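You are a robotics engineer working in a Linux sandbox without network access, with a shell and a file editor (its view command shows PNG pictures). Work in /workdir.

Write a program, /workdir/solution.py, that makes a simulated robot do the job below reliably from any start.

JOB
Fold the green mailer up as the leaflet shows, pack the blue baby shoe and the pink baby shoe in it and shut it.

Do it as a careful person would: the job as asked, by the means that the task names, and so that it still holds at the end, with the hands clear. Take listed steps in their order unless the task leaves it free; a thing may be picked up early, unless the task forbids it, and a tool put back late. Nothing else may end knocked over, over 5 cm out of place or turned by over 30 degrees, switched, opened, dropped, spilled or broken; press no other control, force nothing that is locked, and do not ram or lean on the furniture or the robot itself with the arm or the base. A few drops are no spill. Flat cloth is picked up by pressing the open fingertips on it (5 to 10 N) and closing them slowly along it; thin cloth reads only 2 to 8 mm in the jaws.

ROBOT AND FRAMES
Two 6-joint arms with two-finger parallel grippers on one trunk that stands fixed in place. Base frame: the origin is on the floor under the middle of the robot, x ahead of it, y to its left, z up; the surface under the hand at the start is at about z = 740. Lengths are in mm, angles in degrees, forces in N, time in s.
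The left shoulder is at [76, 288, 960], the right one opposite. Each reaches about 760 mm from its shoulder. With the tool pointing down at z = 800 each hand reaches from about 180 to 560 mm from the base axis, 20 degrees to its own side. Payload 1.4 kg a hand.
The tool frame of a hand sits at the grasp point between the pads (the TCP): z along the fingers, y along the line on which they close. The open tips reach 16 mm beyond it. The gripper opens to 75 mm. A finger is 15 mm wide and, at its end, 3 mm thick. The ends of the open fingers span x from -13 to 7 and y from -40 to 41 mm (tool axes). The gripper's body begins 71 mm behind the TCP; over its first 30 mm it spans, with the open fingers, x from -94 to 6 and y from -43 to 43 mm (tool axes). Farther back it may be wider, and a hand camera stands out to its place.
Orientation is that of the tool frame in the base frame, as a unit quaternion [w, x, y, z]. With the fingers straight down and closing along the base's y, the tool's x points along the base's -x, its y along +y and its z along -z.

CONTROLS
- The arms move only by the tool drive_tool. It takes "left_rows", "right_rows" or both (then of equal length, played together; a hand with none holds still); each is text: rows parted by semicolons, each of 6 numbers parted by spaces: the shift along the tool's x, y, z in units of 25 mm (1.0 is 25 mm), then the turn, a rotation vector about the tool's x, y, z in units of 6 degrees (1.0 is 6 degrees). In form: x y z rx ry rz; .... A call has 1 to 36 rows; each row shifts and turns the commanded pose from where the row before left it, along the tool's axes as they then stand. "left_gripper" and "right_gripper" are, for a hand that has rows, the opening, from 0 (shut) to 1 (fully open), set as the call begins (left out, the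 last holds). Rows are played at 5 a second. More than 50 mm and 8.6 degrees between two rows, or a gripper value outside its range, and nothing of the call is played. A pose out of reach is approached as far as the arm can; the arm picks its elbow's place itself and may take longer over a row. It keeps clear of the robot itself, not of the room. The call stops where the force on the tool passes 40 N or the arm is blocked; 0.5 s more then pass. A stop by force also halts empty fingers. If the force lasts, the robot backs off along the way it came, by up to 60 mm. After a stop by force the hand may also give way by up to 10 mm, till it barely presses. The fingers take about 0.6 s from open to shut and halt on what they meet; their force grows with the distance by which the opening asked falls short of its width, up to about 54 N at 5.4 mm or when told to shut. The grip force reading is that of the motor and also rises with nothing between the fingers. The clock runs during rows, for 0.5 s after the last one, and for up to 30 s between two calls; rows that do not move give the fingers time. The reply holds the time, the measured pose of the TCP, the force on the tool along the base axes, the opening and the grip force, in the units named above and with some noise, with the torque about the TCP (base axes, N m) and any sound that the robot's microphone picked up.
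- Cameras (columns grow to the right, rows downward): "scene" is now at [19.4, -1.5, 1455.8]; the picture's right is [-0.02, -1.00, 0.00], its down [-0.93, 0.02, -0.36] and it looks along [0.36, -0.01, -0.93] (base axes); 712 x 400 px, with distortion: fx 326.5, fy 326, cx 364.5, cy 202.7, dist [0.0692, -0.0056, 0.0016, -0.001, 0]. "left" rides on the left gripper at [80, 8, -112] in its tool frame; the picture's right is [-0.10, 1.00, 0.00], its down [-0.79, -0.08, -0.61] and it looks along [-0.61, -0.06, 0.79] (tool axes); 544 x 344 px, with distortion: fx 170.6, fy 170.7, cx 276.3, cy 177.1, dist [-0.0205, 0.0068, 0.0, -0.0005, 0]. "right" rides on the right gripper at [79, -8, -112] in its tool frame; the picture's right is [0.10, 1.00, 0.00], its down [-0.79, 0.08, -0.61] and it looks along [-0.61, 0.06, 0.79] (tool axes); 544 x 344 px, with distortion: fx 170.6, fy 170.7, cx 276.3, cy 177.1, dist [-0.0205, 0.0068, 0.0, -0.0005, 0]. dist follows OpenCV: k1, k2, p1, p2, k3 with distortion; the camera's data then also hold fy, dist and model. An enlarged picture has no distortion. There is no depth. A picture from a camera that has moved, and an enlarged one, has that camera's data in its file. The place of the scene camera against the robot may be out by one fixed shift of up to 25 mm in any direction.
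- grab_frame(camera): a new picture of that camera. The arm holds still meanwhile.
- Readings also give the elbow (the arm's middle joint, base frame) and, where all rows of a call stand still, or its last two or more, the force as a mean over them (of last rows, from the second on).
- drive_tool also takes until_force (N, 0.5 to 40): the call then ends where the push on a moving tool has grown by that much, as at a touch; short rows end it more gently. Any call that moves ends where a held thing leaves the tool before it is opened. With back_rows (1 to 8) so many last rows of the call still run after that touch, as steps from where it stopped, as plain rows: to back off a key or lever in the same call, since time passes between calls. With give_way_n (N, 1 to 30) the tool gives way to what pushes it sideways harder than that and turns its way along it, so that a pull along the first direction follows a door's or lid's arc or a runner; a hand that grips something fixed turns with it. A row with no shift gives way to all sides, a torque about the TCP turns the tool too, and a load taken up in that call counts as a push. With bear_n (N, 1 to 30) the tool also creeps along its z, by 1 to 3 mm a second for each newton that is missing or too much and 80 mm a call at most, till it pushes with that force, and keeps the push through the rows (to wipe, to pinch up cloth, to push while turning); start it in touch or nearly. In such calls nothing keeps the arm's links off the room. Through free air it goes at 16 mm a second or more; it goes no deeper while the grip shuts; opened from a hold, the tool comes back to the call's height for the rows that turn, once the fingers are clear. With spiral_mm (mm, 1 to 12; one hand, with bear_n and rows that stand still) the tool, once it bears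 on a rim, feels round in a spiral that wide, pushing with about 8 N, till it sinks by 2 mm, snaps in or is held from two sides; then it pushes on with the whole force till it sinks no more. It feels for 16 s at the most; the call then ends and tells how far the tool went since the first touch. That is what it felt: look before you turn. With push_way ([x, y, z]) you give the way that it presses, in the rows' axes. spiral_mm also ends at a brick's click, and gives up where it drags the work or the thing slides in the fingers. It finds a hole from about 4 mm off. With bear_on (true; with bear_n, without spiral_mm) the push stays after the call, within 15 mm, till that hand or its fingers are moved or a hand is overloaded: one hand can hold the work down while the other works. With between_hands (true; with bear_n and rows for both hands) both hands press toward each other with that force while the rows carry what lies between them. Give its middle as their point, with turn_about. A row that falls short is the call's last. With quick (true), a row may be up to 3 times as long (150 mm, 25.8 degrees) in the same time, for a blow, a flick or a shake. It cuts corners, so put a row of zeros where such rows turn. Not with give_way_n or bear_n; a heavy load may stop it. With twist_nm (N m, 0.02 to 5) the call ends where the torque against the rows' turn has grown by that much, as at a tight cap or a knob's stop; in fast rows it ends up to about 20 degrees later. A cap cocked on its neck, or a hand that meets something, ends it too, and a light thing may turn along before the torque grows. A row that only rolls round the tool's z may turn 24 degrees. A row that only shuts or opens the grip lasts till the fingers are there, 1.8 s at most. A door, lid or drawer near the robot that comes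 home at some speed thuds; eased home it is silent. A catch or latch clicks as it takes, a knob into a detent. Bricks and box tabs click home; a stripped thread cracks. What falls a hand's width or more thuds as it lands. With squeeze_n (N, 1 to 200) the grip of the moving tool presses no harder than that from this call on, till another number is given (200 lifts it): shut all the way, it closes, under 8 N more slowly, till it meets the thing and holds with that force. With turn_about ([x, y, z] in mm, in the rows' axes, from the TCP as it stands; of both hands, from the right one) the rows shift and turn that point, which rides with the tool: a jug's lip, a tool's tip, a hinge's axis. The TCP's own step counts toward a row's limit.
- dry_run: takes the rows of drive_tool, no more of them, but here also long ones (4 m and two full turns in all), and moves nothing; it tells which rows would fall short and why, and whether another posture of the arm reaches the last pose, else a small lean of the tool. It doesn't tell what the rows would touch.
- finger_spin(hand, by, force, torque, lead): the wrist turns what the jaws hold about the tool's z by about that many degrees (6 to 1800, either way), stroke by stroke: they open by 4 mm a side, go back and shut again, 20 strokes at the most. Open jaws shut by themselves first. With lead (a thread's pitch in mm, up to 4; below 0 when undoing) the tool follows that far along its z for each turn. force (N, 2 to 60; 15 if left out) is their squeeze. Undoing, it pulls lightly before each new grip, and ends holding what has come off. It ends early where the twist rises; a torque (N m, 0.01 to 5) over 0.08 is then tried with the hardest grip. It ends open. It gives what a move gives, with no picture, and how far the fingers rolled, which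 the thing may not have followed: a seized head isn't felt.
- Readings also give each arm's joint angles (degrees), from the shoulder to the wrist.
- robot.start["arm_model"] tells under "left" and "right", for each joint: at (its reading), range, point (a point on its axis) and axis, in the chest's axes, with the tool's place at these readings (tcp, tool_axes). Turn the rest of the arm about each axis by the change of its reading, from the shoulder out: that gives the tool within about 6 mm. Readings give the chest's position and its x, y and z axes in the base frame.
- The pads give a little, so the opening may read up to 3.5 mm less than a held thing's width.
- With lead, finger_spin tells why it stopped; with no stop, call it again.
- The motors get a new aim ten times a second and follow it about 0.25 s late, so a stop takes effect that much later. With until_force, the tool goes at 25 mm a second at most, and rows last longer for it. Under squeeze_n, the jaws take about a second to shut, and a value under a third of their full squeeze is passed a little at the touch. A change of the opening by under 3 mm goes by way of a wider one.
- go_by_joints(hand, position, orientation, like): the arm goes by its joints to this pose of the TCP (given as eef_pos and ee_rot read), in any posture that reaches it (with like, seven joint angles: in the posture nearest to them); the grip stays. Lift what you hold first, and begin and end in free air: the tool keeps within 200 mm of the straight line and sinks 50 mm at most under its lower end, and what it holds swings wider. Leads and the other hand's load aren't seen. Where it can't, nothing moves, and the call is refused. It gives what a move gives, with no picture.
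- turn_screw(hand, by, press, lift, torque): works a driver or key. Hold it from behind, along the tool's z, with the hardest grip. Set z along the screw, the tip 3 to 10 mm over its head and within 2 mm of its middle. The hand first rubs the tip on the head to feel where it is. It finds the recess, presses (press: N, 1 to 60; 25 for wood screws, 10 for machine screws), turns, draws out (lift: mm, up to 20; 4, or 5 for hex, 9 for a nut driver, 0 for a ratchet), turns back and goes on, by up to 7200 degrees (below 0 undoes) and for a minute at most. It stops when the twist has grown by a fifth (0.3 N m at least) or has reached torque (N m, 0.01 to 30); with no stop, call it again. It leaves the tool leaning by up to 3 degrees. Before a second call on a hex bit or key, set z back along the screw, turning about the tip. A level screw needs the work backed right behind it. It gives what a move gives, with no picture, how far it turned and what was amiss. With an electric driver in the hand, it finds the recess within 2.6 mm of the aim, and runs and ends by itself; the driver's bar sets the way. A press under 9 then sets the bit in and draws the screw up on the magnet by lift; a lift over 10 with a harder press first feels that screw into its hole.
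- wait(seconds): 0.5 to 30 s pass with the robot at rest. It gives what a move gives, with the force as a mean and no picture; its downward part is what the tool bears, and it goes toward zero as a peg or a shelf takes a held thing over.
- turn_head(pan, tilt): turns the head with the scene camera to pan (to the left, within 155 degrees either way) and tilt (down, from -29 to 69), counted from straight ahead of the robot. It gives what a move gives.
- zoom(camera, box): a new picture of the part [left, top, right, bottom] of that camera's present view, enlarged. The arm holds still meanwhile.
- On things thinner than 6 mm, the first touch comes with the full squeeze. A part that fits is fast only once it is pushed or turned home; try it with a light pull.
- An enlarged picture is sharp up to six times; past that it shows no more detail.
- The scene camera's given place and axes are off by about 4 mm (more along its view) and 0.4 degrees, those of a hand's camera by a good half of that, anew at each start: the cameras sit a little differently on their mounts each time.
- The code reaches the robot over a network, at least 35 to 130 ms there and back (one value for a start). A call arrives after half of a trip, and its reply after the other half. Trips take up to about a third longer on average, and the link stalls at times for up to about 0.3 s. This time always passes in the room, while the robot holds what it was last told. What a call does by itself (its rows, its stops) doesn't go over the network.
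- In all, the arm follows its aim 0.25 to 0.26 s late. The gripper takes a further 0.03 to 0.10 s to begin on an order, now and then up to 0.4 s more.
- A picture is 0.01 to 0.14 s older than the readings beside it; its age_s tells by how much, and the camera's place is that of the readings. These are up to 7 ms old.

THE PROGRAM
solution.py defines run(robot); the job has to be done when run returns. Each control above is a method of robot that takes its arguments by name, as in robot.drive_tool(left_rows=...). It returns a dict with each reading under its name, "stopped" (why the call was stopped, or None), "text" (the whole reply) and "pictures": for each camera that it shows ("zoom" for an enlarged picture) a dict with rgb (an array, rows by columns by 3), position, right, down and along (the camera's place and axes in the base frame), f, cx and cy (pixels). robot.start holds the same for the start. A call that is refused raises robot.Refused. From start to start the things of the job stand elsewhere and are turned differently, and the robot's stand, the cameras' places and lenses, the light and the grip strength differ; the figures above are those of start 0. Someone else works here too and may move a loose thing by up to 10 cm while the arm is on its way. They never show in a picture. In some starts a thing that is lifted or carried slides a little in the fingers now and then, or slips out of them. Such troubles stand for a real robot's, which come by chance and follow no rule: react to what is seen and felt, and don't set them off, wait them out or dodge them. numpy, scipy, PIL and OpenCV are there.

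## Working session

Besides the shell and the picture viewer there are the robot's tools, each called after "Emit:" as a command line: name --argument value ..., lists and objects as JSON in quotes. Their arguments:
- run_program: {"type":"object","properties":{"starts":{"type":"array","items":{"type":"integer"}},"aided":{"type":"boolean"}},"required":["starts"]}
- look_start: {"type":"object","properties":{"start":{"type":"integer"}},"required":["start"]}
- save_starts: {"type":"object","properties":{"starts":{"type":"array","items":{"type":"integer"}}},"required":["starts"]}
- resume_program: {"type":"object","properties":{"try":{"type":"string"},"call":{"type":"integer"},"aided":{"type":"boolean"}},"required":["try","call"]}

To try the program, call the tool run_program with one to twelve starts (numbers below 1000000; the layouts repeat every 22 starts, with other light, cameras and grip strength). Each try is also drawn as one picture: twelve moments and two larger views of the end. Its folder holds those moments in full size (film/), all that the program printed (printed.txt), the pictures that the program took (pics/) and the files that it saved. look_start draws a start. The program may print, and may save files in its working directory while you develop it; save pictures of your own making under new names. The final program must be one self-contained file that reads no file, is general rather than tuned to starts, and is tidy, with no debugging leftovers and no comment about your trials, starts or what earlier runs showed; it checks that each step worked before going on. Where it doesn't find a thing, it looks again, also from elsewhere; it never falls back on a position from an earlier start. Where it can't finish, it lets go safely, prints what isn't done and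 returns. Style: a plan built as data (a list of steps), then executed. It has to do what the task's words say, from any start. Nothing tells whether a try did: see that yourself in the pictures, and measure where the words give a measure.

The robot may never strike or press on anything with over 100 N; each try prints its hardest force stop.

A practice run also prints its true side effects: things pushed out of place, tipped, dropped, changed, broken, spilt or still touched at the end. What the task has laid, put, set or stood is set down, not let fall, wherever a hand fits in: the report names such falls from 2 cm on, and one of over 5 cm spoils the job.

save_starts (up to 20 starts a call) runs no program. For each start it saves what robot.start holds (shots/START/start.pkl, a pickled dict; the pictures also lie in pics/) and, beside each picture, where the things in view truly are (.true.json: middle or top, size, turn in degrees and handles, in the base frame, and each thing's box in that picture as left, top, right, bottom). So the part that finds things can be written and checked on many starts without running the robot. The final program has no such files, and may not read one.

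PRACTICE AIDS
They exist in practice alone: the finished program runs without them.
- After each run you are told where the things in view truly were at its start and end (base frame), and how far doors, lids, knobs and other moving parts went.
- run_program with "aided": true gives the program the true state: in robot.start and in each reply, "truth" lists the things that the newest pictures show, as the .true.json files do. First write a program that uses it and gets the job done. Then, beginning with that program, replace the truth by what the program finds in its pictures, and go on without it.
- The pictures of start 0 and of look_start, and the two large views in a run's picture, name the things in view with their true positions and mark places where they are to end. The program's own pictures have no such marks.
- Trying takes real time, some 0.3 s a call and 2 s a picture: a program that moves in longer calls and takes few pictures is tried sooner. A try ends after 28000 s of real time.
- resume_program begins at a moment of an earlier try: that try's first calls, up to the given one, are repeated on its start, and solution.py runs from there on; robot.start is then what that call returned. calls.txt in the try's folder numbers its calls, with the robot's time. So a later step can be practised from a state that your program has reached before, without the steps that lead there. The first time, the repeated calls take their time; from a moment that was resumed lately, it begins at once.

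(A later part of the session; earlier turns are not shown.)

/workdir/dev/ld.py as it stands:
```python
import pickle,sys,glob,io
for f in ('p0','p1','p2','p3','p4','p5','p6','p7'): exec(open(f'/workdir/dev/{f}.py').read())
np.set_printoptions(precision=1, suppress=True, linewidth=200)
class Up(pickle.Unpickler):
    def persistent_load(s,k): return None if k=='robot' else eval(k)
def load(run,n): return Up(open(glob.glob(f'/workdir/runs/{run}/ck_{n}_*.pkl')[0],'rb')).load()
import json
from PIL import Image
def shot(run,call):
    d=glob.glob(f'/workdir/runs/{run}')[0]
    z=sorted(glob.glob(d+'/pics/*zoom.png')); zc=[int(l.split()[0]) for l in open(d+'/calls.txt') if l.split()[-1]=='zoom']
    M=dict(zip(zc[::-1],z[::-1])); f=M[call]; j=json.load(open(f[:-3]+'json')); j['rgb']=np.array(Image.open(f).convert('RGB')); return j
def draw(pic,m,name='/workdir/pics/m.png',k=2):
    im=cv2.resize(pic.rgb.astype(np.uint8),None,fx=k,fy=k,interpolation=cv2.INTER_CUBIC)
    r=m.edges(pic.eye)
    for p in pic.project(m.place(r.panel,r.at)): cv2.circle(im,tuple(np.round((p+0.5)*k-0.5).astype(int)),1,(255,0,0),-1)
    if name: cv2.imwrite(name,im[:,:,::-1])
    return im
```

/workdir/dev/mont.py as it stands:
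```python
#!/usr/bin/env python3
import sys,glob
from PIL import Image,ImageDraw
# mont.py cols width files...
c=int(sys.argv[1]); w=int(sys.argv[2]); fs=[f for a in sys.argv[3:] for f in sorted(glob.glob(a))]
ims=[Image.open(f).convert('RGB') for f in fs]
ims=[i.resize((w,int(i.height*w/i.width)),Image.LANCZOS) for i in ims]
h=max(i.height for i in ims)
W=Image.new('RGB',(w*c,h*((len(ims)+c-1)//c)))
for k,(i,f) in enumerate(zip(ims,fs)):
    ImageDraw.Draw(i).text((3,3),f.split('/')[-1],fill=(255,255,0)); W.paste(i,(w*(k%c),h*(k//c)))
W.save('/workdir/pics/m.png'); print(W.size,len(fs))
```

```bash
cd /workdir/runs; for s in 44 48 45 46 47 49; do echo == $s; grep -h "fold the tuck\|shut the lid" 089_start$s/log.txt | cut -c1-170 | sed 's/\[.run.*\]//'; head -13 089_start$s/lid.txt | sed 's/\.0//g; s/bac=/b/; s/win=//g; s/lid=/lid /; s/tuc=/t/; s/  */ /g' | cut -c1-110; done
```

```text
== 44
fold the tuck [599 1173s] 389,21,-88 d(-11,-0,0) tuc=45/0 Rwin=92/90
shut the lid [638 1234s] 388,21,-88 d(-11,-0,0) bac=89/89 lid=95/91 tuc=83/88 Rwin=74/90 Lwin=72/89
606 b87 lid 1 L84 t45 [400, 21] -88 e [-2.8 2.7 2.9] F [ 3. -2.6 -1.2]
610 b87 R90 lid 11 t87 [400, 21] -88 e [ 2.7 -1.5 -2.3] F [-2.3 1.5 2.8]
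612 b88 R90 lid 42 L88 t102 [400, 21] -88 e [4.5 4.3 3.7] F [-0.1 -1.3 4.8]
614 b88 R90 lid 41 L88 t107 [402, 22] -88 e [1.8 5.3 3.4] F [ 2.7 -4.1 3. ]
617 b89 R90 lid 54 L88 t110 [400, 21] -88 e [ 3.6 -3.8 -1.4] F [-2.6 -0.5 2.5]
619 b89 R90 lid 62 L89 t110 [401, 21] -88 e [ 4. -4. -1.7] F [-1.7 -0.7 1.5]
621 b89 R90 lid 67 L89 t110 [401, 22] -88 e [ 4.2 -2.1 0.4] F [-1.4 -2. 2.7]
624 b89 R90 lid 63 L89 t102 [402, 22] -88 e [-2.9 7.9 4.6] F [0.9 0.3 2.3]
626 b89 R90 lid 76 L89 t99 [399, 21] -88 e [-1.4 5.6 2. ] F [ 1.6 -1.1 2. ]
628 b89 R90 lid 91 L89 t88 [399, 21] -88 e [-0.6 3.8 -0.7] F [ 1.2 -2.6 1.6]
631 b89 R90 lid 91 L89 t88 [399, 21] -88 e [-0.7 3.5 -0.8] F [ 0.3 -0.5 2.2]
633 b89 R90 lid 91 L89 t88 [399, 21] -88 e [ 0.3 1.1 -2. ] F [-0.3 1.5 -1.6]
== 48
fold the tuck [626 1253s] 393,71,-87 d(-4,-8,-0) lid=4/-0 tuc=43/0 Rwin=89/86 Rinn=88/104 Ltop=90/76
shut the lid [665 1319s] 394,71,-88 d(-3,-7,0) lid=96/93 tuc=80/86 Rwin=77/89 Lwin=68/89
633 b84 L85 lid 1 t45 [397, 79] -87 e [-2.5 1.9 2.9] F [ 3.7 -3.1 -2.2]
637 b84 R86 lid 12 t88 [397, 79] -87 e [ 2.2 -0.1 -2.3] F [-2.5 2.1 2.4]
639 b86 R88 L88 lid 43 t103 [397, 79] -87 e [3.4 7.8 4.6] F [ 2.9 -3.9 3.4]
641 b86 R88 L88 lid 43 t107 [397, 79] -87 e [1.7 6.1 4.4] F [ 3.5 -4.2 2.4]
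644 b86 R88 L88 lid 58 t106 [397, 78] -87 e [ 4. -4. -2.2] F [-2.9 -0.8 1.5]
646 b86 R89 L89 lid 65 t106 [397, 78] -87 e [ 4.6 -3.6 -1.9] F [-2.5 -0.2 2.1]
648 b86 R89 L89 lid 71 t106 [397, 78] -87 e [ 4.7 -1.9 -0.8] F [-1.9 -0.9 1.6]
651 b86 R89 L89 lid 66 t97 [399, 79] -88 e [-4.2 8.4 6. ] F [ 1.1 -1.7 3.7]
653 b86 R89 L89 lid 79 t95 [398, 79] -88 e [-3.8 7.8 2.4] F [ 1.3 -2.1 1.5]
655 b86 R89 L89 lid 92 t87 [398, 79] -88 e [-2.6 5.2 1.2] F [ 0.9 -2.5 2.5]
658 b86 R89 L89 lid 93 t86 [397, 79] -88 e [-2.7 4.9 0.8] F [ 0.5 -0.5 2.1]
660 b86 R89 L89 lid 93 t86 [397, 78] -88 e [-0.3 2.4 -2. ] F [-0.5 0.3 -2.3]
== 45
fold the tuck [604 1189s] 395,0,-89 d(-3,-6,-0) tuc=48/0
  FAILED shut the lid :: it measures lid 64 degrees [] [645 1255s] 411,-107,-57 d(28,16,120) tilt30 bac=85/88 lid=64/-5 tuc=30/113 Rwin=101/78 Rtop=90/94 Rinn=90/86 Lwin=
  FAILED shut the lid :: the right hand cannot reach [ 397. -341.  996.] ['shut_lid:1624', 'travel:479', 'move:388', 'g:1816', 'move_together:396', 'follow:411'] [648 126
611 b84 lid 1 t48 L83 [397, 6] -89 e [-4.6 -0.2 2.7] F [ 1.6 -1.9 -0.8]
615 b84 R78 lid 10 t89 L83 [397, 6] -89 e [ 3.7 1. -3.4] F [-2.4 2.5 3.6]
617 b88 R81 lid 21 t129 L83 [396, 7] -89 e [-0.1 30.8 8.4] F [ 1.7 -0. 6.3]
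619 b88 R81 lid 21 t130 L83 [396, 7] -89 e [-0.1 26.8 9.7] F [ 2.1 -0.1 4. ]
623 b89 R81 lid 21 t144 L83 [366, 6] -88 e [ 0.1 12.7 5.1] F [-1. 3.4 4.8]
625 b89 R83 lid 26 t147 L86 [366, 6] -88 e [ 0.1 16.6 10.1] F [-0.3 2.8 5.8]
628 b90 R87 lid 33 t143 L87 [365, 6] -89 e [ 0.8 12.2 8.9] F [0.8 0.9 3.5]
631 b90 R78 lid 20 t114 L84 [365, 7] -89 e [ 0.6 23. 15. ] F [ 2.5 -2.9 12.3]
633 b90 R78 lid 21 t114 L84 [366, 7] -89 e [ 1.4 43.2 20. ] F [ 3. -0.4 24.3]
635 b90 R78 lid 22 t120 L84 [370, 7] -89 e [-1.8 70.5 28.7] F [ 7.5 2.2 36. ]
638 b88 R78 lid 24 t120 L84 [367, 9] -89 e [-4.8 68.9 28.4] F [ 4.6 4.2 34.9]
640 b88 R78 lid -6 t113 L84 [303, 4] -90 e [ 3.8 4.4 -4.3] F [-0.3 -0.5 -2.7]
== 46
fold the tuck [734 1370s] 409,8,273 d(6,3,-1) tuc=42/0 Rwin=86/84 Lwin=80/77 Ltop=90/76
  FAILED shut the lid :: it measures lid 72 degrees [] [772 1430s] 377,-106,275 d(41,23,82) tilt42 bac=84/84 lid=72/4 tuc=30/94 Rwin=90/84 Lwin=50/88 Ltop=90/83 Linn=90/9
  FAILED shut the lid :: the right hand cannot reach [ 383. -304. 1010.] ['shut_lid:1624', 'travel:479', 'move:388', 'g:1816', 'move_together:396', 'follow:411'] [775 144
741 t46 lid 1 L77 b89 [403, 5] -86 e [ 0.2 0.4 -1.3] F [ 2.4 -1. -0.4]
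743 t88 R84 lid 13 b89 [403, 5] -86 e [1.3 1.9 0.9] F [-0.9 0.4 4.4]
745 t130 R84 lid 21 L82 b89 [403, 5] -86 e [-3.9 29. 8.2] F [ 2.2 -0.5 6.4]
747 t132 R84 lid 21 L82 b89 [403, 5] -86 e [-4.4 25.2 8.8] F [0.4 0.5 4. ]
751 t144 R84 lid 19 L83 b91 [368, 0] -85 e [-0.5 5.8 1.1] F [-2.3 2.4 1.7]
753 t149 R84 lid 20 L83 b91 [360, -1] -85 e [-0.9 10.4 6.4] F [-0.7 3.8 3.8]
755 t144 R87 lid 29 L87 b91 [362, 0] -85 e [0.8 6.2 6.1] F [ 0.7 -1.7 6.6]
758 t94 R86 lid 27 L87 b91 [364, 1] -85 e [-0.9 22.9 14.9] F [ 2.7 -2.4 14.7]
760 t94 R88 lid 39 L88 b91 [370, 1] -84 e [-5.8 52.9 20.9] F [ 1. 3. 16.]
762 t94 R88 lid 57 L88 b84 [326, -6] -83 e [-3.8 35.6 7.9] F [-0.6 4.2 16. ]
765 t103 R88 lid 46 L88 b84 [268, -13] -85 e [ 3.1 2.4 -2.9] F [2.3 0.6 2.4]
767 t93 R84 lid 10 L88 b84 [288, -8] -86 e [-0.3 1.9 -5.6] F [-0.1 0.7 -2.3]
== 47
fold the tuck [629 1260s] 397,14,-87 d(-11,-6,-0) tuc=39/0 Rwin=89/88 Lwin=83/83 Ltop=90/76
  FAILED shut the lid :: it measures lid 58 degrees [] [666 1320s] 399,17,-90 d(-12,-6,-1) bac=90/91 lid=58/57 tuc=55/47 Rwin=110/89 Rinn=90/104 Lwin=90/89
  FAILED shut the lid :: it measures lid 59 degrees [] [703 1378s] 395,17,-91 d(-12,-6,-1) tuc=44/47
636 t43 lid 2 L83 b91 [408, 20] -87 e [-0.8 -0.1 1.6] F [ 1.1 -0.7 -0.7]
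638 t83 lid 14 R88 b91 [408, 20] -87 e [2.8 2.6 0.4] F [ 3.2 -2.2 3.7]
640 t99 lid 48 L88 R88 b91 [408, 20] -87 e [ 5.7 -1.4 -0. ] F [ 2.9 -5.8 2.6]
642 t102 lid 48 L88 R88 b91 [409, 21] -88 e [ 4.7 -3.5 -0.6] F [ 2.7 -5.3 3. ]
645 t98 lid 60 L89 R89 b91 [409, 21] -88 e [ 4.9 -13.3 -7.4] F [-2.1 -1.9 2.8]
647 t93 lid 68 L89 R89 b91 [410, 21] -88 e [ 5.3 -14.1 -9. ] F [-0.9 -2.2 2.5]
649 t92 lid 72 L89 R89 b91 [413, 22] -88 e [ 4.2 -10.5 -7.5] F [-1.4 -3.1 2.4]
652 t76 lid 71 L89 R89 b91 [413, 23] -89 e [-0.1 -1.7 -3.7] F [ 1.6 -2.3 1.1]
654 t58 lid 78 L89 R89 b91 [412, 23] -89 e [-0.6 2.9 -1. ] F [ 1.9 -1.6 1.2]
656 t50 lid 87 L89 R89 b91 [411, 23] -89 e [-0.2 1.7 1.1] F [ 0.7 -3.3 7.8]
659 t47 lid 87 R89 b91 [411, 23] -89 e [-0.3 1.6 0.8] F [ 2. -3.4 7.4]
661 t47 lid 57 L89 R89 b91 [411, 23] -89 e [-0. 1.7 -3.1] F [-1.1 0.6 -0.9]
672 t47 lid 57 L89 b91 [410, 23] -90 e [2.1 1.4 0.9] F [ 2.8 -1.4 -0.2]
== 49
fold the tuck [656 1286s] 390,88,-87 d(-10,4,0) tuc=46/0 Rwin=83/81 Ltop=90/76
  FAILED shut the lid :: it measures lid 62 degrees [] [698 1356s] 398,-28,-59 d(23,28,121) tilt34 lid=62/-2 tuc=44/114 Rwin=104/81 Rtop=90/88 Rinn=82/92 Lwin=53/89
  FAILED shut the lid :: it measures lid 78 degrees [] [737 1420s] 362,-90,-73 d(22,-47,94) tilt49 lid=78/7 tuc=50/93 Rwin=50/81 Lwin=110/89
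663 b88 L89 lid 1 t44 [400, 84] -87 e [-1.4 2. 2.3] F [ 2. -1.8 -0.3]
667 b88 lid 18 t69 R81 [400, 84] -87 e [-0.5 2.3 0.7] F [-1.6 1.6 4.7]
669 b88 L89 lid 22 t123 R82 [400, 84] -87 e [-4.1 29.6 11.3] F [1.3 1.4 7.3]
671 b89 L89 lid 22 t126 R82 [400, 84] -87 e [-4. 26.1 11.5] F [ 1.4 -0.1 4.3]
675 b89 L89 lid 21 t143 R82 [368, 80] -87 e [-0.2 10.7 3.2] F [-2.5 3.7 3.1]
677 b90 L89 lid 22 t148 R82 [353, 79] -87 e [ 0.1 10.6 5.5] F [-2.4 2.7 3.9]
679 b90 L89 lid 25 t151 R83 [350, 79] -88 e [-1. 14.9 11.5] F [-1.1 3.3 5.8]
682 b90 L89 lid 22 t114 R81 [349, 79] -88 e [ 0.9 16.4 13.8] F [ 2.7 -2.8 12.4]
684 b90 L89 lid 24 t114 R82 [352, 79] -88 e [-0.2 37.9 21.1] F [ 3.4 0.3 23.2]
687 b89 L89 lid 40 t125 R88 [245, 69] -87 e [ 4.5 -12. -9.1] F [ 3.5 -3. 1.7]
690 b89 L89 lid 40 t125 R88 [245, 69] -87 e [ 4.4 -12.2 -9.5] F [ 2.8 -0.3 1.6]
692 b89 L89 lid 4 t113 R81 [274, 79] -88 e [-2.1 -7.6 -5.8] F [ 3.6 -3.6 -2.4]
705 b89 L89 lid -3 t116 R80 [268, -93] -63 e [ 0.5 -3.2 0.9] F [-0.3 0.3 -0.8]
```

```bash
cd /workdir/runs; for s in 52 57 58; do echo == $s; grep -h "fold the tuck\|shut the lid" 089_start$s/log.txt | cut -c1-170 | sed 's/\[.run.*\]//'; head -9 089_start$s/lid.txt | sed 's/\.0//g; s/bac=/b/; s/win=//g; s/lid=/lid /; s/tuc=/t/; s/  */ /g' | cut -c1-110; done; echo; tail -22 089_start53/log.txt | cut -c1-210 | head -14; echo; grep -h "back wall" 089_start*/log.txt | grep "^lift" | cut -c1-120; grep -h "filling" 089_start*/log.txt | tr -d '\n' | sed 's/  filling//g'
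```

```text
== 52
fold the tuck [590 1139s] 387,78,-89 d(-8,5,-1) tuc=40/0 Lwin=80/82
shut the lid [629 1200s] 460,76,-85 d(60,8,-0) lid=93/-2 tuc=83/50 Rwin=90/56 Lwin=65/82
597 b88 L82 lid 1 t44 [395, 73] -88 e [-2.2 2.9 3.7] F [ 3.3 -2.2 -2. ]
601 b88 lid 12 R70 t82 [395, 73] -88 e [1.6 3.2 1.7] F [-1.4 1.8 4.1]
603 b89 L82 lid -1 R70 t122 [394, 73] -88 e [0. 9.9 3.5] F [ 1.1 -2.6 0.2]
605 b89 L82 lid -3 R70 t111 [394, 73] -88 e [2.3 5.6 1.5] F [ 2.2 -3. 0.4]
608 b89 L82 lid -1 R70 t70 [394, 73] -88 e [ 4.2 2.4 -2.6] F [-2.3 2.3 0.3]
610 b89 lid -1 R70 t70 [394, 73] -88 e [ 5. 2. -1.5] F [-2.3 2.3 -0.7]
612 b89 lid -1 R70 [394, 73] -88 e [4.6 3. 0.3] F [-2.3 1.1 -1. ]
615 b89 lid -1 [394, 73] -88 e [ 3.2 -3.8 -3.7] F [ 0.6 -0.7 0.4]
617 b89 lid -1 [394, 73] -88 e [ 3.2 -1.6 -1.9] F [ 3. -3. -0.4]
== 57
fold the tuck [580 1172s] 408,39,-86 d(-3,-6,-0) tuc=42/0 Rwin=89/85
shut the lid [619 1240s] 405,40,-86 d(-3,-5,1) bac=90/91 lid=94/91 tuc=84/88 Rwin=74/89 Rinn=90/103 Lwin=71/89
587 L85 b90 lid 1 t44 [410, 45] -87 e [-2.3 1.8 3.4] F [ 1. -2.6 -2.2]
591 b90 R85 lid 14 t87 [410, 45] -87 e [ 2.3 0.9 -1. ] F [-2.4 1.6 4.4]
593 L88 b90 R88 lid 45 t104 [410, 45] -87 e [ 2.9 1.9 -0.2] F [ 2.8 -4.6 2.3]
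595 L88 b90 R88 lid 44 t108 [410, 45] -87 e [ 2.9 0.7 -0.1] F [ 2.7 -5.2 2. ]
598 L88 b90 R88 lid 53 t120 [408, 44] -86 e [ 4.2 -3.9 -3.6] F [-2.2 0.8 2.3]
600 L89 b90 R89 lid 59 t120 [408, 44] -86 e [ 4.4 -1.7 -2.2] F [-2.1 0.8 2. ]
602 L89 b90 R89 lid 64 t120 [408, 44] -86 e [ 4.6 -0.3 0.2] F [-0.1 -0.7 3.6]
605 L89 b91 R89 lid 65 t102 [408, 45] -87 e [-1.7 4.7 2. ] F [ 1.7 -0.8 2.4]
607 L89 b91 R89 lid 76 t99 [408, 45] -87 e [-2. 7.2 0.9] F [ 1. -1.3 1.6]
== 58
fold the tuck [643 1242s] 394,3,-90 d(2,3,0) lid=4/-1 tuc=50/0 Rwin=92/89
shut the lid [682 1302s] 391,2,-90 d(2,2,-0) lid=99/95 tuc=80/84 Rwin=72/89 Lwin=72/89
650 b86 t46 L85 lid 1 [391, 0] -90 e [ 0.9 -3. -1.1] F [ 1.6 -1.8 -0.7]
654 b86 t86 lid 13 R89 [391, 0] -90 e [ 2.4 1.3 -3.2] F [-1.3 1.4 4. ]
656 b87 t103 L88 lid 46 R89 [391, 0] -90 e [4.1 4.4 0. ] F [ 1.5 -2.7 3.7]
658 b87 t108 L88 lid 46 R89 [391, 0] -90 e [ 3.6 3. -0.5] F [ 1.5 -3.9 2.2]
661 b87 t111 L88 lid 58 R89 [390, 0] -90 e [ 4.6 -4. -5.1] F [-2.4 -0.3 2.4]
663 b87 t112 L89 lid 66 R89 [390, 0] -90 e [ 5. -3.9 -5. ] F [-1.8 -0.4 1.3]
665 b87 t112 L89 lid 70 R89 [390, 0] -90 e [ 5.4 -2.2 -2.6] F [ 1.2 -2.6 3.7]
668 b87 t98 L89 lid 68 R89 [390, 0] -90 e [-1. 6. 1.7] F [ 1.7 -0.7 3. ]
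670 b87 t95 L89 lid 80 R89 [390, 0] -90 e [-0.8 7.6 -0.7] F [ 1.6 -2.6 1.4]

fold the right front ear in [352 688s] 381,80,-91 d(-6,-7,-0) RFear=88/-10 RBear=97/89
stand the front wall upright [367 722s] 381,80,-91 d(-6,-7,-0) fro=87/88 RFear=88/94
  FAILED fold the right wall over the ears until it clicks :: the right inner wall does not click home [] [407 797s] 381,80,-91 d(-6,-7,-0)
    [407]  l aim [148.    0.    3.2] err [ 3.2 -2.7 -5.3] F [ 3.1  3.  23.7] w0
    [407]  r aim [108.   22.  117.7] err [-2.5  3.6  2. ] F [-2.6  2.   0.2] w75
    peek  [408 797s] 381,80,-91 d(-15,-61,1) Rout=0/28 Rtop=0/3 Rinn=20/44
  FAILED stand the back wall upright :: the left hand cannot reach [478. 342. 878.] ['right_back:1352', 'travel:479', 'move:388', 'g:1816', 'move_together:396', 'follow:411'] [425 830s] 395,161,-94 d(-6,-8,-1) 
    [425]  l aim [138.  -42.6 125. ] err [ 1.1 -1.7  0.4] F [-0.8 -0.3  0.1] w0
    [425]  r aim [178.8  -1.7   3.2] err [ 7.4 -2.5 -9.6] F [ 3.1  0.5 23.4] w0
    peek  [426 830s] 395,161,-94 d(-6,-8,-1)
  FAILED stand the back wall upright :: the left hand cannot reach [438. 386. 886.] ['right_back:1352', 'travel:479', 'move:388', 'g:1816', 'move_together:396', 'follow:411'] [443 859s] 399,193,-95 d(-6,-8,-1)
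    [443]  l aim [105.1 -45.6 125. ] err [ 0.9 -2.  -0.4] F [0.9 0.2 1. ] w0
    [443]  r aim [178.9   0.3   3.2] err [  8.6  -3.5 -10.1] F [ 4.  -0.7 23.5] w0
    peek  [444 859s] 399,193,-95 d(-6,-8,-1)

lift the back wall [255 402s] 378,13,-91 d(-12,-0,1) bac=29/29 Lwin=11/16
lift the back wall [256 408s] 395,4,-93 d(-3,-6,-1) bac=29/30 Lwin=12/17
lift the back wall [339 525s] 406,11,267 d(5,4,-1) bac=27/29 Lwin=25/18
lift the back wall [280 451s] 385,8,-89 d(-11,-6,0) bac=28/30 Lwin=12/16
lift the back wall [275 447s] 393,78,-90 d(-3,-7,-0) bac=29/30 Lwin=12/14
lift the back wall [298 473s] 380,85,-91 d(-11,4,-0) bac=29/29
lift the back wall [241 375s] 374,83,-88 d(-8,7,-0) bac=28/28
lift the back wall [260 407s] 380,79,-91 d(-7,-7,-1) bac=28/28 Lwin=25/14
lift the back wall [242 377s] 396,30,-90 d(-4,-6,0) fro=30/30 bac=28/28 Lwin=8/15
lift the back wall [306 488s] 382,6,-90 d(2,3,0) bac=29/30
lift the back wall [275 439s] 387,83,-91 d(-4,-8,-0) bac=29/30
lift the back wall [260 437s] 380,97,-89 d(-5,2,1) bac=28/29
 0.00 0.29 0.29 0.50 0.00 0.29 0.29 0.52 0.00 0.31 0.31 0.31 0.54 0.00 0.28 0.29 0.51 0.00 0.29 0.29 0.52 0.00 0.29 0.29 0.53 0.00 0.29 0.28 0.53 0.00 0.28 0.28 0.51 0.00 0.26 0.28 0.50 0.00 0.26 0.28 0.48
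```

```bash
cd /workdir/runs; grep -h "wing" 089_start*/log.txt | grep "fold the" | cut -c1-130 | sed 's/fold the //; s/d([^)]*)//'; cat ../dev/pic.py ../dev/lk.py ../dev/tr.sh
```

```text
left wing [555 1066s] 382,20,-91  Lwin=85/-1
right wing [574 1114s] 386,23,-89  bac=85/87 lid=3/-0 Rwin=110/0 Rtop=90/75 Lwin=85/84
left wing [548 1056s] 405,9,-92  Lwin=83/-3
right wing [566 1104s] 409,16,-91  Rwin=79/0 Rtop=90/76 Lwin=83/83
left wing [658 1194s] 413,13,266  Lwin=89/-3
  FAILED right wing :: it measures right wing 26 degrees [] [677 1242s] 413,19,264  bac=85/91 lid=10/2 Rwin=26/2
right wing [709 1312s] 406,9,272  lid=7/0 Rwin=86/21 Lwin=77/77 Linn=90/103
left wing [576 1120s] 390,10,-90  Rtop=90/77 Lwin=83/83
  FAILED right wing :: it measures right wing 25 degrees [] [596 1171s] 390,17,-92  bac=86/91 lid=9/1 Rwin=25
right wing [604 1201s] 395,17,-89  Rwin=92/20 Lwin=86/83 Linn=90/103
left wing [571 1123s] 400,76,-91  lid=-3/-2 Lwin=85/-2
right wing [601 1192s] 390,70,-89  Rwin=98/0 Linn=90/103
left wing [613 1173s] 379,84,-91  Lwin=89/-2
right wing [632 1223s] 386,90,-88  bac=86/88 lid=3/0 Rwin=83/0 Rtop=90/73 Lwin=92/89 Linn=90/103
left wing [535 1013s] 383,86,-89  Lwin=82/-1
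right wing [554 1062s] 390,93,-86  bac=85/88 lid=8/2 Rwin=74/0 Rtop=90/75 Rinn=85/104 Lwin=82/82
left wing [529 1034s] 401,35,-90  lid=-3/-2 Lwin=86/-2
  FAILED right wing :: it measures right wing 25 degrees [] [548 1083s] 401,42,-91  bac=86/91 lid=8/1 Rwin=25/
right wing [556 1114s] 407,42,-88  lid=5/-0 Rwin=89/20
left wing [599 1135s] 393,4,-93  bac=85/87 Rwin=4/0 Lwin=86/-2
right wing [618 1184s] 394,4,-91  Rwin=92/0 Lwin=86/85
left wing [580 1148s] 385,92,-90  Rinn=95/105 Lwin=89/-1
right wing [599 1199s] 393,100,-86  bac=86/89 lid=6/1 Rwin=107/0 Lwin=89/89 Linn=88/102
#!/usr/bin/env python3
# pic.py RUN cols width call... : montage of the pictures taken at those calls
import sys,glob,subprocess
d=glob.glob(f'/workdir/runs/{sys.argv[1]}')[0]
calls=[int(l.split()[0]) for l in open(d+'/calls.txt') if l.split()[-1] in('zoom','grab_frame')]
fs=sorted(glob.glob(d+'/pics/*.png')); fs=[f for f in fs if not f.split('/')[-1].startswith('000')]
z=[f for f in fs if 'zoom' in f]; zc=[int(l.split()[0]) for l in open(d+'/calls.txt') if l.split()[-1]=='zoom']
M=dict(zip(zc[::-1],z[::-1]))
if __name__=='__main__': subprocess.run(['python3','/workdir/dev/mont.py',*sys.argv[2:4],*[M[min(M,key=lambda k:abs(k-int(c)))] for c in sys.argv[4:]]])
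exec(open('/workdir/dev/ld.py').read())
def look(run,n):
    sh,wood,m,doubts,true,res,t=pickle.load(open(f'/workdir/runs/{run}/look_{n}.pkl','rb'))
    return Picture(sh,wood),Mailer(*m),doubts,true,res
def sheet(ims,cols,w=520):
    ims=[cv2.resize(i,(w,int(w*i.shape[0]/i.shape[1])),interpolation=cv2.INTER_AREA) for i in ims]; h=max(i.shape[0] for i in ims)
    ims=[np.pad(i,((0,h-i.shape[0]),(0,0),(0,0))) for i in ims]; ims+=[0*ims[0]]*(-len(ims)%cols)
    cv2.imwrite('/workdir/pics/m.png',np.vstack([np.hstack(ims[k:k+cols]) for k in range(0,len(ims),cols)])[:,:,::-1])
if __name__=='__main__' and sys.argv[0].endswith('lk.py'):
    ims=[]
    for a in sys.argv[2:]:
        run,n=a.split(':'); pic,m,d,true,res=look(run,n); r=measure(pic,m,d); ims.append(draw(pic,r,None))
        print(a,{k:(round(m.folds[k]),round(r.folds[k]),round(true.get(k,999))) for k in ['back',*d]})
    sheet(ims,int(sys.argv[1]))
#!/bin/bash
# tr.sh RUN from to l|r
k=2; [ $4 = r ] && k=3
awk -v a=$2 -v b=$3 '$1>=a && $1<=b' /workdir/runs/$1/trace.txt | sed -E 's/ q\[[^]]*\]/@/g' | awk -F'|' -v k=$k '{split($k,p,"@"); split($3,q,"@"); print $1 p[1] q[2]}' | tr -s ' ' | cut -c1-${5:-150}
```

```bash
cd /workdir/dev; for s in 45 47 49 52; do echo == $s; for h in l r; do ./tr.sh 089_start$s 1 9999 $h 130 | grep fold_wing | grep -v "\[84.6" | sed -n 2,5p; done; done; echo; ./tr.sh 089_start53 372 407 r 120; ./tr.sh 089_start53 372 407 l 120 | sed -n '8,22p'
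```

```text
== 45
542 1037.3 fold_wing l [44.9 58.7 113.1] e[-0.4 1.6 3.4] F[0.8 -3.2 2.6] w0 
543 1047.9 fold_wing l [44.9 58.7 113.1] e[-0.2 2.1 2.9] F[1. -3.3 1.8] w0 
544 1050.8 fold_wing l [91.1 42.4 115.1] e[1.2 1.6 -2.1] F[0.3 -0.7 -0.8] w0 
545 1052.0 fold_wing l [150. 10. 125.] e[0.7 4.6 -2. ] F[-0.3 1.3 -0.7] w0 
542 1037.3 fold_wing r [86.6 -12.1 47. ] e[-0.7 2.8 -3.2] F[1.5 -1.8 8.5] w9 
543 1047.9 fold_wing r [86.6 -12.1 47. ] e[-0.9 2.9 -3.3] F[1.2 -2.3 9.3] w9 
544 1050.8 fold_wing r [86.6 -12.1 47. ] e[-1. 2.9 -3.2] F[0.8 -2.4 10.4] w9 
545 1052.0 fold_wing r [86.6 -12.1 47. ] e[-1. 2.9 -3.2] F[1.4 -3.2 10.4] w9 
== 47
570 1101.3 fold_wing l [44.9 58.9 113.1] e[0.9 -0.1 2.5] F[0.5 -2.8 1.7] w0 
571 1111.9 fold_wing l [44.9 58.9 113.1] e[1.3 0.8 2.3] F[0.6 -3.8 2.4] w0 
572 1114.9 fold_wing l [91.1 42.6 115.1] e[0.9 1.3 -0.4] F[-0.6 0.5 -1.8] w0 
573 1116.1 fold_wing l [150. 10. 125.] e[3.1 5.1 0.7] F[0.7 1.8 -0.9] w0 
570 1101.3 fold_wing r [85.2 -12.1 47. ] e[0.2 0.2 -0.9] F[0.8 -1.2 8.5] w9 
571 1111.9 fold_wing r [85.2 -12.1 47. ] e[-0. 0.5 -0.8] F[0.9 -1.4 10.1] w9 
572 1114.9 fold_wing r [85.2 -12.1 47. ] e[0.1 0.5 -0.8] F[0.7 -1.7 9.9] w9 
573 1116.1 fold_wing r [85.2 -12.1 47. ] e[0.1 0.5 -0.8] F[0.6 -0.7 9.6] w9 
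== 49
607 1153.7 fold_wing l [44.9 54.9 112.7] e[1.2 1.8 1.8] F[2.1 -3.3 0.8] w0 
608 1164.3 fold_wing l [44.9 54.9 112.7] e[1.1 2.8 1.7] F[0.5 -1.7 1.3] w0 
609 1167.2 fold_wing l [91.1 38.5 114.1] e[1.4 2.1 -1.4] F[-1.7 -2.5 0.7] w0 
610 1168.4 fold_wing l [150. 10. 125.] e[2.2 4.1 -2.5] F[-0.9 -1.7 -0.1] w0 
607 1153.7 fold_wing r [84.9 -12.2 47. ] e[1.7 -1.1 -2. ] F[1.3 -3.4 11.4] w9 
608 1164.3 fold_wing r [84.9 -12.2 47. ] e[1.5 -0.7 -2.2] F[1.5 -2.6 11.5] w9 
609 1167.2 fold_wing r [84.9 -12.2 47. ] e[1.5 -0.6 -2.2] F[0.8 -3.2 11.2] w9 
610 1168.4 fold_wing r [84.9 -12.2 47. ] e[1.4 -0.6 -2.2] F[2.1 -2.8 11.1] w9 
== 52
529 994.4 fold_wing l [44.9 58.1 113. ] e[-1.2 -1.7 2.3] F[1.4 -4.9 1.8] w0 
530 1005.0 fold_wing l [44.9 58.1 113. ] e[-0.6 -0.5 2.2] F[0.7 -3.7 1.5] w0 
531 1007.8 fold_wing l [91.1 41.8 115. ] e[0.6 0.3 -0.3] F[-1.1 -3.1 -0.2] w0 
532 1008.9 fold_wing l [150. 10. 125.] e[3. 4.9 -1.9] F[-1.1 -1.9 0.9] w0 
529 994.4 fold_wing r [83.5 -11.8 47. ] e[1.6 -2.4 -4.5] F[1.7 -1.6 9.5] w9 
530 1005.0 fold_wing r [83.5 -11.8 47. ] e[1.4 -2.2 -4.5] F[1.4 -2. 9.6] w9 
531 1007.8 fold_wing r [83.5 -11.8 47. ] e[1.5 -1.9 -4.4] F[1.3 -1.1 9.6] w9 
532 1008.9 fold_wing r [83.5 -11.8 47. ] e[1.5 -1.9 -4.3] F[2.2 -1.4 9.8] w9 

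372 736.6 pin>press r [238.9 -14.3 125. ] e[1.1 1.9 -1.5] F[-1. 2.1 -0.5] w0 
373 738.1 pin>press r [238.9 -14.3 125. ] e[1.1 1.8 -1.5] F[-0.8 2.8 -0.7] w0 
375 741.0 roll_side>raise_side r [255. 22. 25.] e[1.4 -8.4 -5. ] F[1.1 0.1 0.8] w0 
376 742.1 raise_side>touch r [252. 22. 12.6] e[0.3 -3.6 -2.4] F[0.7 -0.4 1.2] w0 
377 743.1 touch>settle r [252. 22. 12.6] e[-0.5 2.4 1.3] F[-0.4 -1.3 -2.2] w0 
378 744.1 touch>settle r [252. 22. 12.6] e[0.2 -0. -0.3] F[-0.4 1.4 -0.8] w0 
379 745.5 raise_side>touch r [252. 22. 6.6] e[1.2 -2. -0.4] F[-0.1 -1.1 1.9] w0 
380 746.8 raise_side>touch r [252. 22. 2.6] e[0.5 -2.6 -0. ] F[4. -6. 10.4] w0 
381 754.5 roll_side>raise_side r [79.7 22. 126.9] e[1.4 1.8 2.4] F[3.3 -2.9 0.2] w0 
382 755.5 roll_side>raise_side r [78.6 22. 118. ] e[1.1 1. 3.4] F[0. -0.1 3.6] w36 
383 756.6 roll_side>raise_side r [77.6 22. 99. ] e[5.7 -0.4 0.6] F[0.9 0.5 2.3] w75 
384 758.8 roll_side>raise_side r [63. 22. 67.7] e[42.6 1.4 -6. ] F[8.3 -1.3 12.9] w75 
385 760.2 withdraw>let_go r [63. 22. 67.7] e[22.1 4.8 -2.1] F[2.7 0.6 2.7] w75 
386 763.3 roll_side>withdraw r [63. 22. 67.7] e[4.2 0.5 -0. ] F[0.9 -0.4 1.5] w75 
387 764.0 roll_side>withdraw r [63. 22. 67.7] e[4.2 0.5 -0. ] F[2.2 -1. 1.5] w75 
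388 765.8 roll_side>pin r [63. 22. 67.7] e[6.2 0.2 -0.6] F[1.5 -1.4 2.7] w75 
389 767.6 pin>press r [63. 22. 67.7] e[6.1 0.1 -0.7] F[2.5 -1.8 1.6] w75 
390 769.2 pin>press r [63. 22. 67.7] e[6.1 0.2 -0.7] F[2.2 -0.1 2.3] w75 
391 770.8 pin>press r [63. 22. 67.7] e[6. 0.2 -0.7] F[1.4 0.3 1.5] w75 
392 771.7 pin>press r [63. 22. 67.7] e[6. 0.2 -0.7] F[2.5 -1.3 1.9] w75 
393 773.3 roll_side r [70. 22. 52.1] e[0.8 1.2 1.6] F[3.3 -1.5 2.4] w75 
394 775.1 roll_side>grip r [70. 22. 52.1] e[5.7 1.8 1.2] F[3.7 -1.5 2.4] w60 
395 776.3 roll_side r [63.4 22. 51. ] e[10.7 1.6 1. ] F[5.6 -2.1 2.4] w60 
396 777.7 roll_side>grip r [63.4 22. 51. ] e[16. 1.4 1.1] F[8.3 -2.1 3.5] w46 
397 779.2 roll_side r [64.7 22. 38.6] e[19.6 1.1 2.6] F[3.5 2.3 6.2] w46 
398 780.4 roll_side>grip r [64.7 22. 38.6] e[23. 1.3 1.3] F[8.9 -1.7 4.2] w38 
399 782.0 roll_side r [74.8 22. 27.4] e[17.5 0.9 2.4] F[1.8 1.1 4. ] w38 
400 784.0 seat>grip r [74.8 22. 27.4] e[33.1 0.5 0.8] F[9.8 -1.1 2.8] w2 
401 785.3 seat>grip r [74.8 22. 27.4] e[32.9 0.4 0.8] F[9.2 0.4 3. ] w3 
402 787.1 seat>grip r [74.8 22. 27.4] e[33.2 0.5 0.8] F[7.5 1. 3. ] w2 
403 788.5 seat>grip r [74.8 22. 27.4] e[32.9 0.4 0.7] F[8.7 -0.3 3.1] w3 
404 790.3 seat>grip r [74.8 22. 27.4] e[33.2 0.4 0.8] F[6.3 0.9 3.4] w2 
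405 792.2 seat>grip r [74.8 22. 27.4] e[33.1 0.4 0.7] F[6.8 0.6 3.3] w3 
406 794.1 roll_side>grip r [74.8 22. 27.4] e[7.7 -1.4 0.9] F[3.6 -3.1 1.7] w75 
407 797.3 roll_side r [108. 22. 117.7] e[-2.5 3.6 2. ] F[-2.6 2. 0.2] w75 
380 746.8 raise_side>touch l [14.4 -12.1 4.5] e[1.4 -3.9 -2.3] F[2.5 -2.8 16.4] w0 
381 754.5 roll_side>raise_side l [14.4 -12.1 4.5] e[1.3 -4.1 -2.2] F[2.1 -3. 18.3] w0 
382 755.5 roll_side>raise_side l [14.4 -12.1 4.5] e[1.3 -4. -2.2] F[2.4 -2.3 17.1] w0 
383 756.6 roll_side>raise_side l [14.4 -12.1 4.5] e[1.3 -4. -2.2] F[2.7 -3.3 18.5] w0 
384 758.8 roll_side>raise_side l [14.4 -12.1 4.5] e[1.4 -3.7 -2.3] F[4.1 -3.7 19.6] w0 
385 760.2 withdraw>let_go l [14.4 -12.1 6.5] e[2.5 -1.4 -1.2] F[1. -0. 0.3] w0 
386 763.3 roll_side>withdraw l [221.5 -23.5 125. ] e[1.7 3.4 -1.5] F[-1.8 -3. 0.4] w0 
387 764.0 roll_side>withdraw l [221.5 -23.5 125. ] e[1.5 0.5 0. ] F[-0.1 -0.7 0.5] w0 
388 765.8 roll_side>pin l [148. 0. 16.] e[0.3 -1.6 3.3] F[2.4 0.7 2. ] w0 
389 767.6 pin>press l [148. 0. 3.2] e[0.3 -0.1 1.9] F[1.4 -0.3 0.9] w0 
390 769.2 pin>press l [148. 0. 3.2] e[2.3 -0.6 -2.8] F[2. -1.2 9.1] w0 
391 770.8 pin>press l [148. 0. 3.2] e[3.2 -0.9 -4.4] F[2.5 2.7 21.1] w0 
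392 771.7 pin>press l [148. 0. 3.2] e[3.1 -2.5 -5.3] F[2.7 3.7 22.4] w0 
393 773.3 roll_side l [148. 0. 3.2] e[3.1 -2.5 -5.3] F[2.5 3.1 24.4] w0 
394 775.1 roll_side>grip l [148. 0. 3.2] e[3.1 -2.5 -5.3] F[2.2 4. 23.4] w0 
```

```bash
cd /workdir/dev; python3 lk.py 3 089_start52:629 089_start47:596 089_start53:367 089_start44:638 089_start47:666 089_start52:590
```

```text
089_start52:629 {'back': (85, 85, 999), 'lid': (95, 93, 999), 'tuck': (90, 83, 999), 'left wing': (90, 65, 82), 'right wing': (90, 90, 56)}
089_start47:596 {'back': (84, 86, 91), 'lid': (-2, 9, 1), 'left wing': (83, 83, 83), 'right wing': (0, 25, 20), 'tuck': (0, -1, 999)}
089_start53:367 {'back': (85, 85, 85), 'front': (82, 87, 88), 'lid': (0, 1, 999), 'left wing': (23, 24, 21)}
089_start44:638 {'back': (85, 89, 999), 'lid': (95, 95, 999), 'tuck': (90, 83, 999), 'left wing': (90, 72, 89), 'right wing': (90, 74, 90)}
089_start47:666 {'back': (86, 90, 999), 'lid': (94, 58, 999), 'tuck': (90, 55, 999), 'left wing': (90, 90, 89), 'right wing': (90, 110, 89)}
089_start52:590 {'back': (84, 85, 999), 'lid': (8, 8, 999), 'left wing': (82, 80, 82), 'right wing': (74, 73, 70), 'tuck': (46, 40, 999)}
```

View /workdir/pics/m.png

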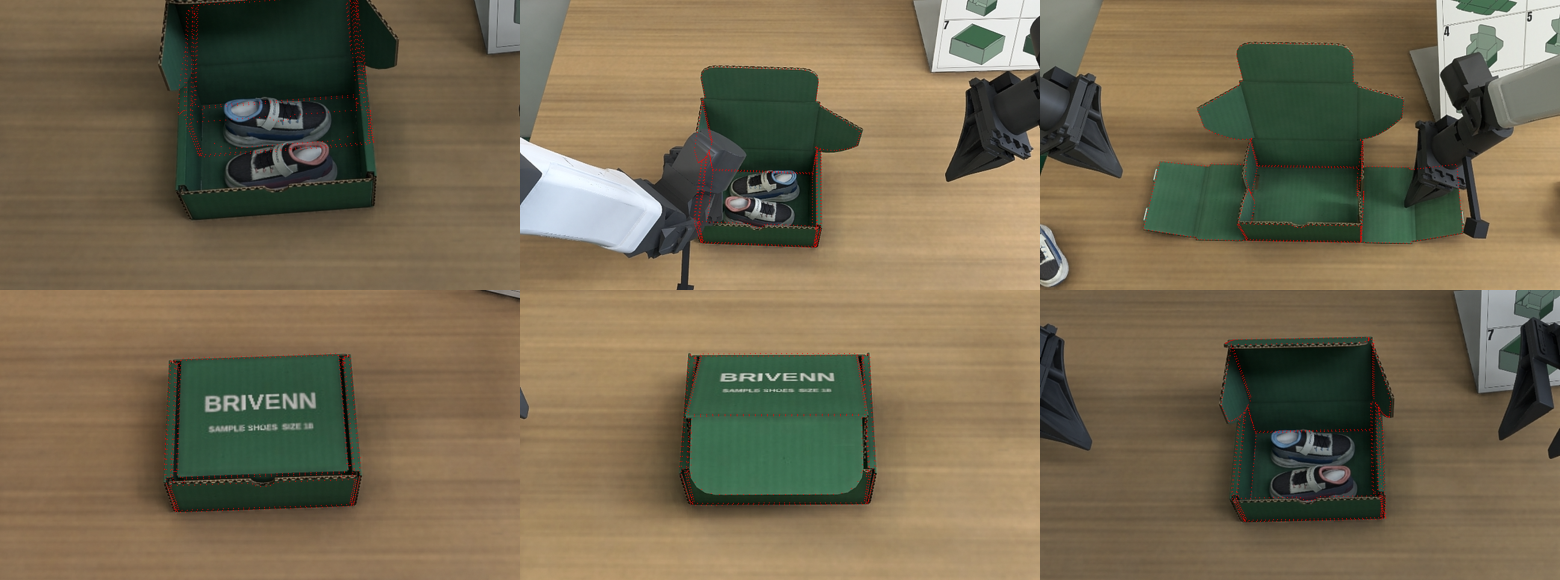

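```bash
cd /workdir/dev; for d in /workdir/runs/089_*; do s=$(basename $d); echo -n "${s#089_start} "; grep -ho "[RL]inn=[0-9]*/[0-9]*" $d/log.txt | awk -F'[=/]' '$2>8 && $2<40' | tr '\n' ' '; for h in r l; do ./tr.sh $s 1 9999 $h 130 | grep "roll_side>raise_side . \[63" | head -1 | sed 's/.*67.7\]//' | tr -d '\n'; done; echo; done; sed -n 40,60p p5.py
```

```text
44 Rinn=15/15 Linn=14/16  e[2.3 2.8 1.8] F[1.3 -0.7 2.2] w75  e[3.9 3.1 2.6] F[1.5 -1. 2.9] w75 
45 Rinn=16/15 Linn=12/14  e[2.6 4.5 0.3] F[0.3 -0.5 3.1] w75  e[0.7 2.1 1.1] F[1.1 -1.5 3. ] w75 
46 Rinn=17/18 Linn=21/22  e[1.1 1.1 1.1] F[2.3 -1.4 2.1] w75  e[-1.3 -0.3 1.4] F[0.3 -0. 2.8] w75 
47 Rinn=13/14 Linn=13/13  e[1.5 2.3 1.7] F[1.5 -0.9 2.9] w75  e[2.3 3.5 1.4] F[0.9 -0.7 2.1] w75 
48 Rinn=11/13 Linn=16/15  e[1.1 2.9 2.1] F[0.9 0.3 3.4] w75  e[0.6 0.4 1. ] F[1.5 0. 3.5] w75 
49 Rinn=16/18 Linn=15/14  e[1.9 1.5 2.7] F[2. -0.6 3.2] w75  e[2.6 1.8 1.9] F[0.7 -0. 3.2] w75 
52 Rinn=11/13 Linn=13/13  e[1.3 1. 0.3] F[1.2 -0.5 2. ] w75  e[1.4 0.2 0.4] F[1.1 -0.5 4.1] w75 
53 Rinn=20/21 Linn=15/15 Rinn=20/44  e[42.6 1.4 -6. ] F[8.3 -1.3 12.9] w75 
57 Rinn=14/14 Linn=14/14  e[2. 2.5 2.5] F[2.4 -0.9 2.2] w75  e[1.5 2.6 1.6] F[0.8 -0.7 2.9] w75 
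58 Rinn=13/13 Linn=12/13  e[0.9 2.4 1.5] F[1.6 0.1 2.5] w75  e[0.5 4.2 1.9] F[0.1 0.2 2.6] w75 
60 Rinn=13/14 Linn=14/15 
64 Rinn=16/15 Linn=14/15  e[1.9 2.1 1.3] F[2.2 -0.7 2.4] w75  e[2.4 0.6 -0.5] F[1.3 0.1 3. ] w75 
    """Takes the pictures. Places count as the scene camera sees them, once its height is set right."""

    def __init__(self, robot):
        self.robot = robot
        self.lift = 0.0
        self.wide = self.wood = None

    def from_head(self, shot):
        picture = Picture(shot, self.wood)
        return picture.seen_from(picture.eye + self.lift * Z, picture.axes)

    def overview(self):
        self.wide = self.from_head(self.robot.grab_frame(camera="scene")["pictures"]["scene"])
        self.wood = self.wide.wood
        return self.wide

    def close_up(self, points, margin):
        pixels = self.wide.project(np.vstack([points + margin * vec(x, y, 0) for x in (-1, 1) for y in (-1, 1)]))
        box = np.clip([pixels.min(0), pixels.max(0)], 0, self.wide.size).astype(int).ravel().tolist()
        return self.from_head(self.robot.zoom(camera="scene", box=box)["pictures"]["zoom"])
```

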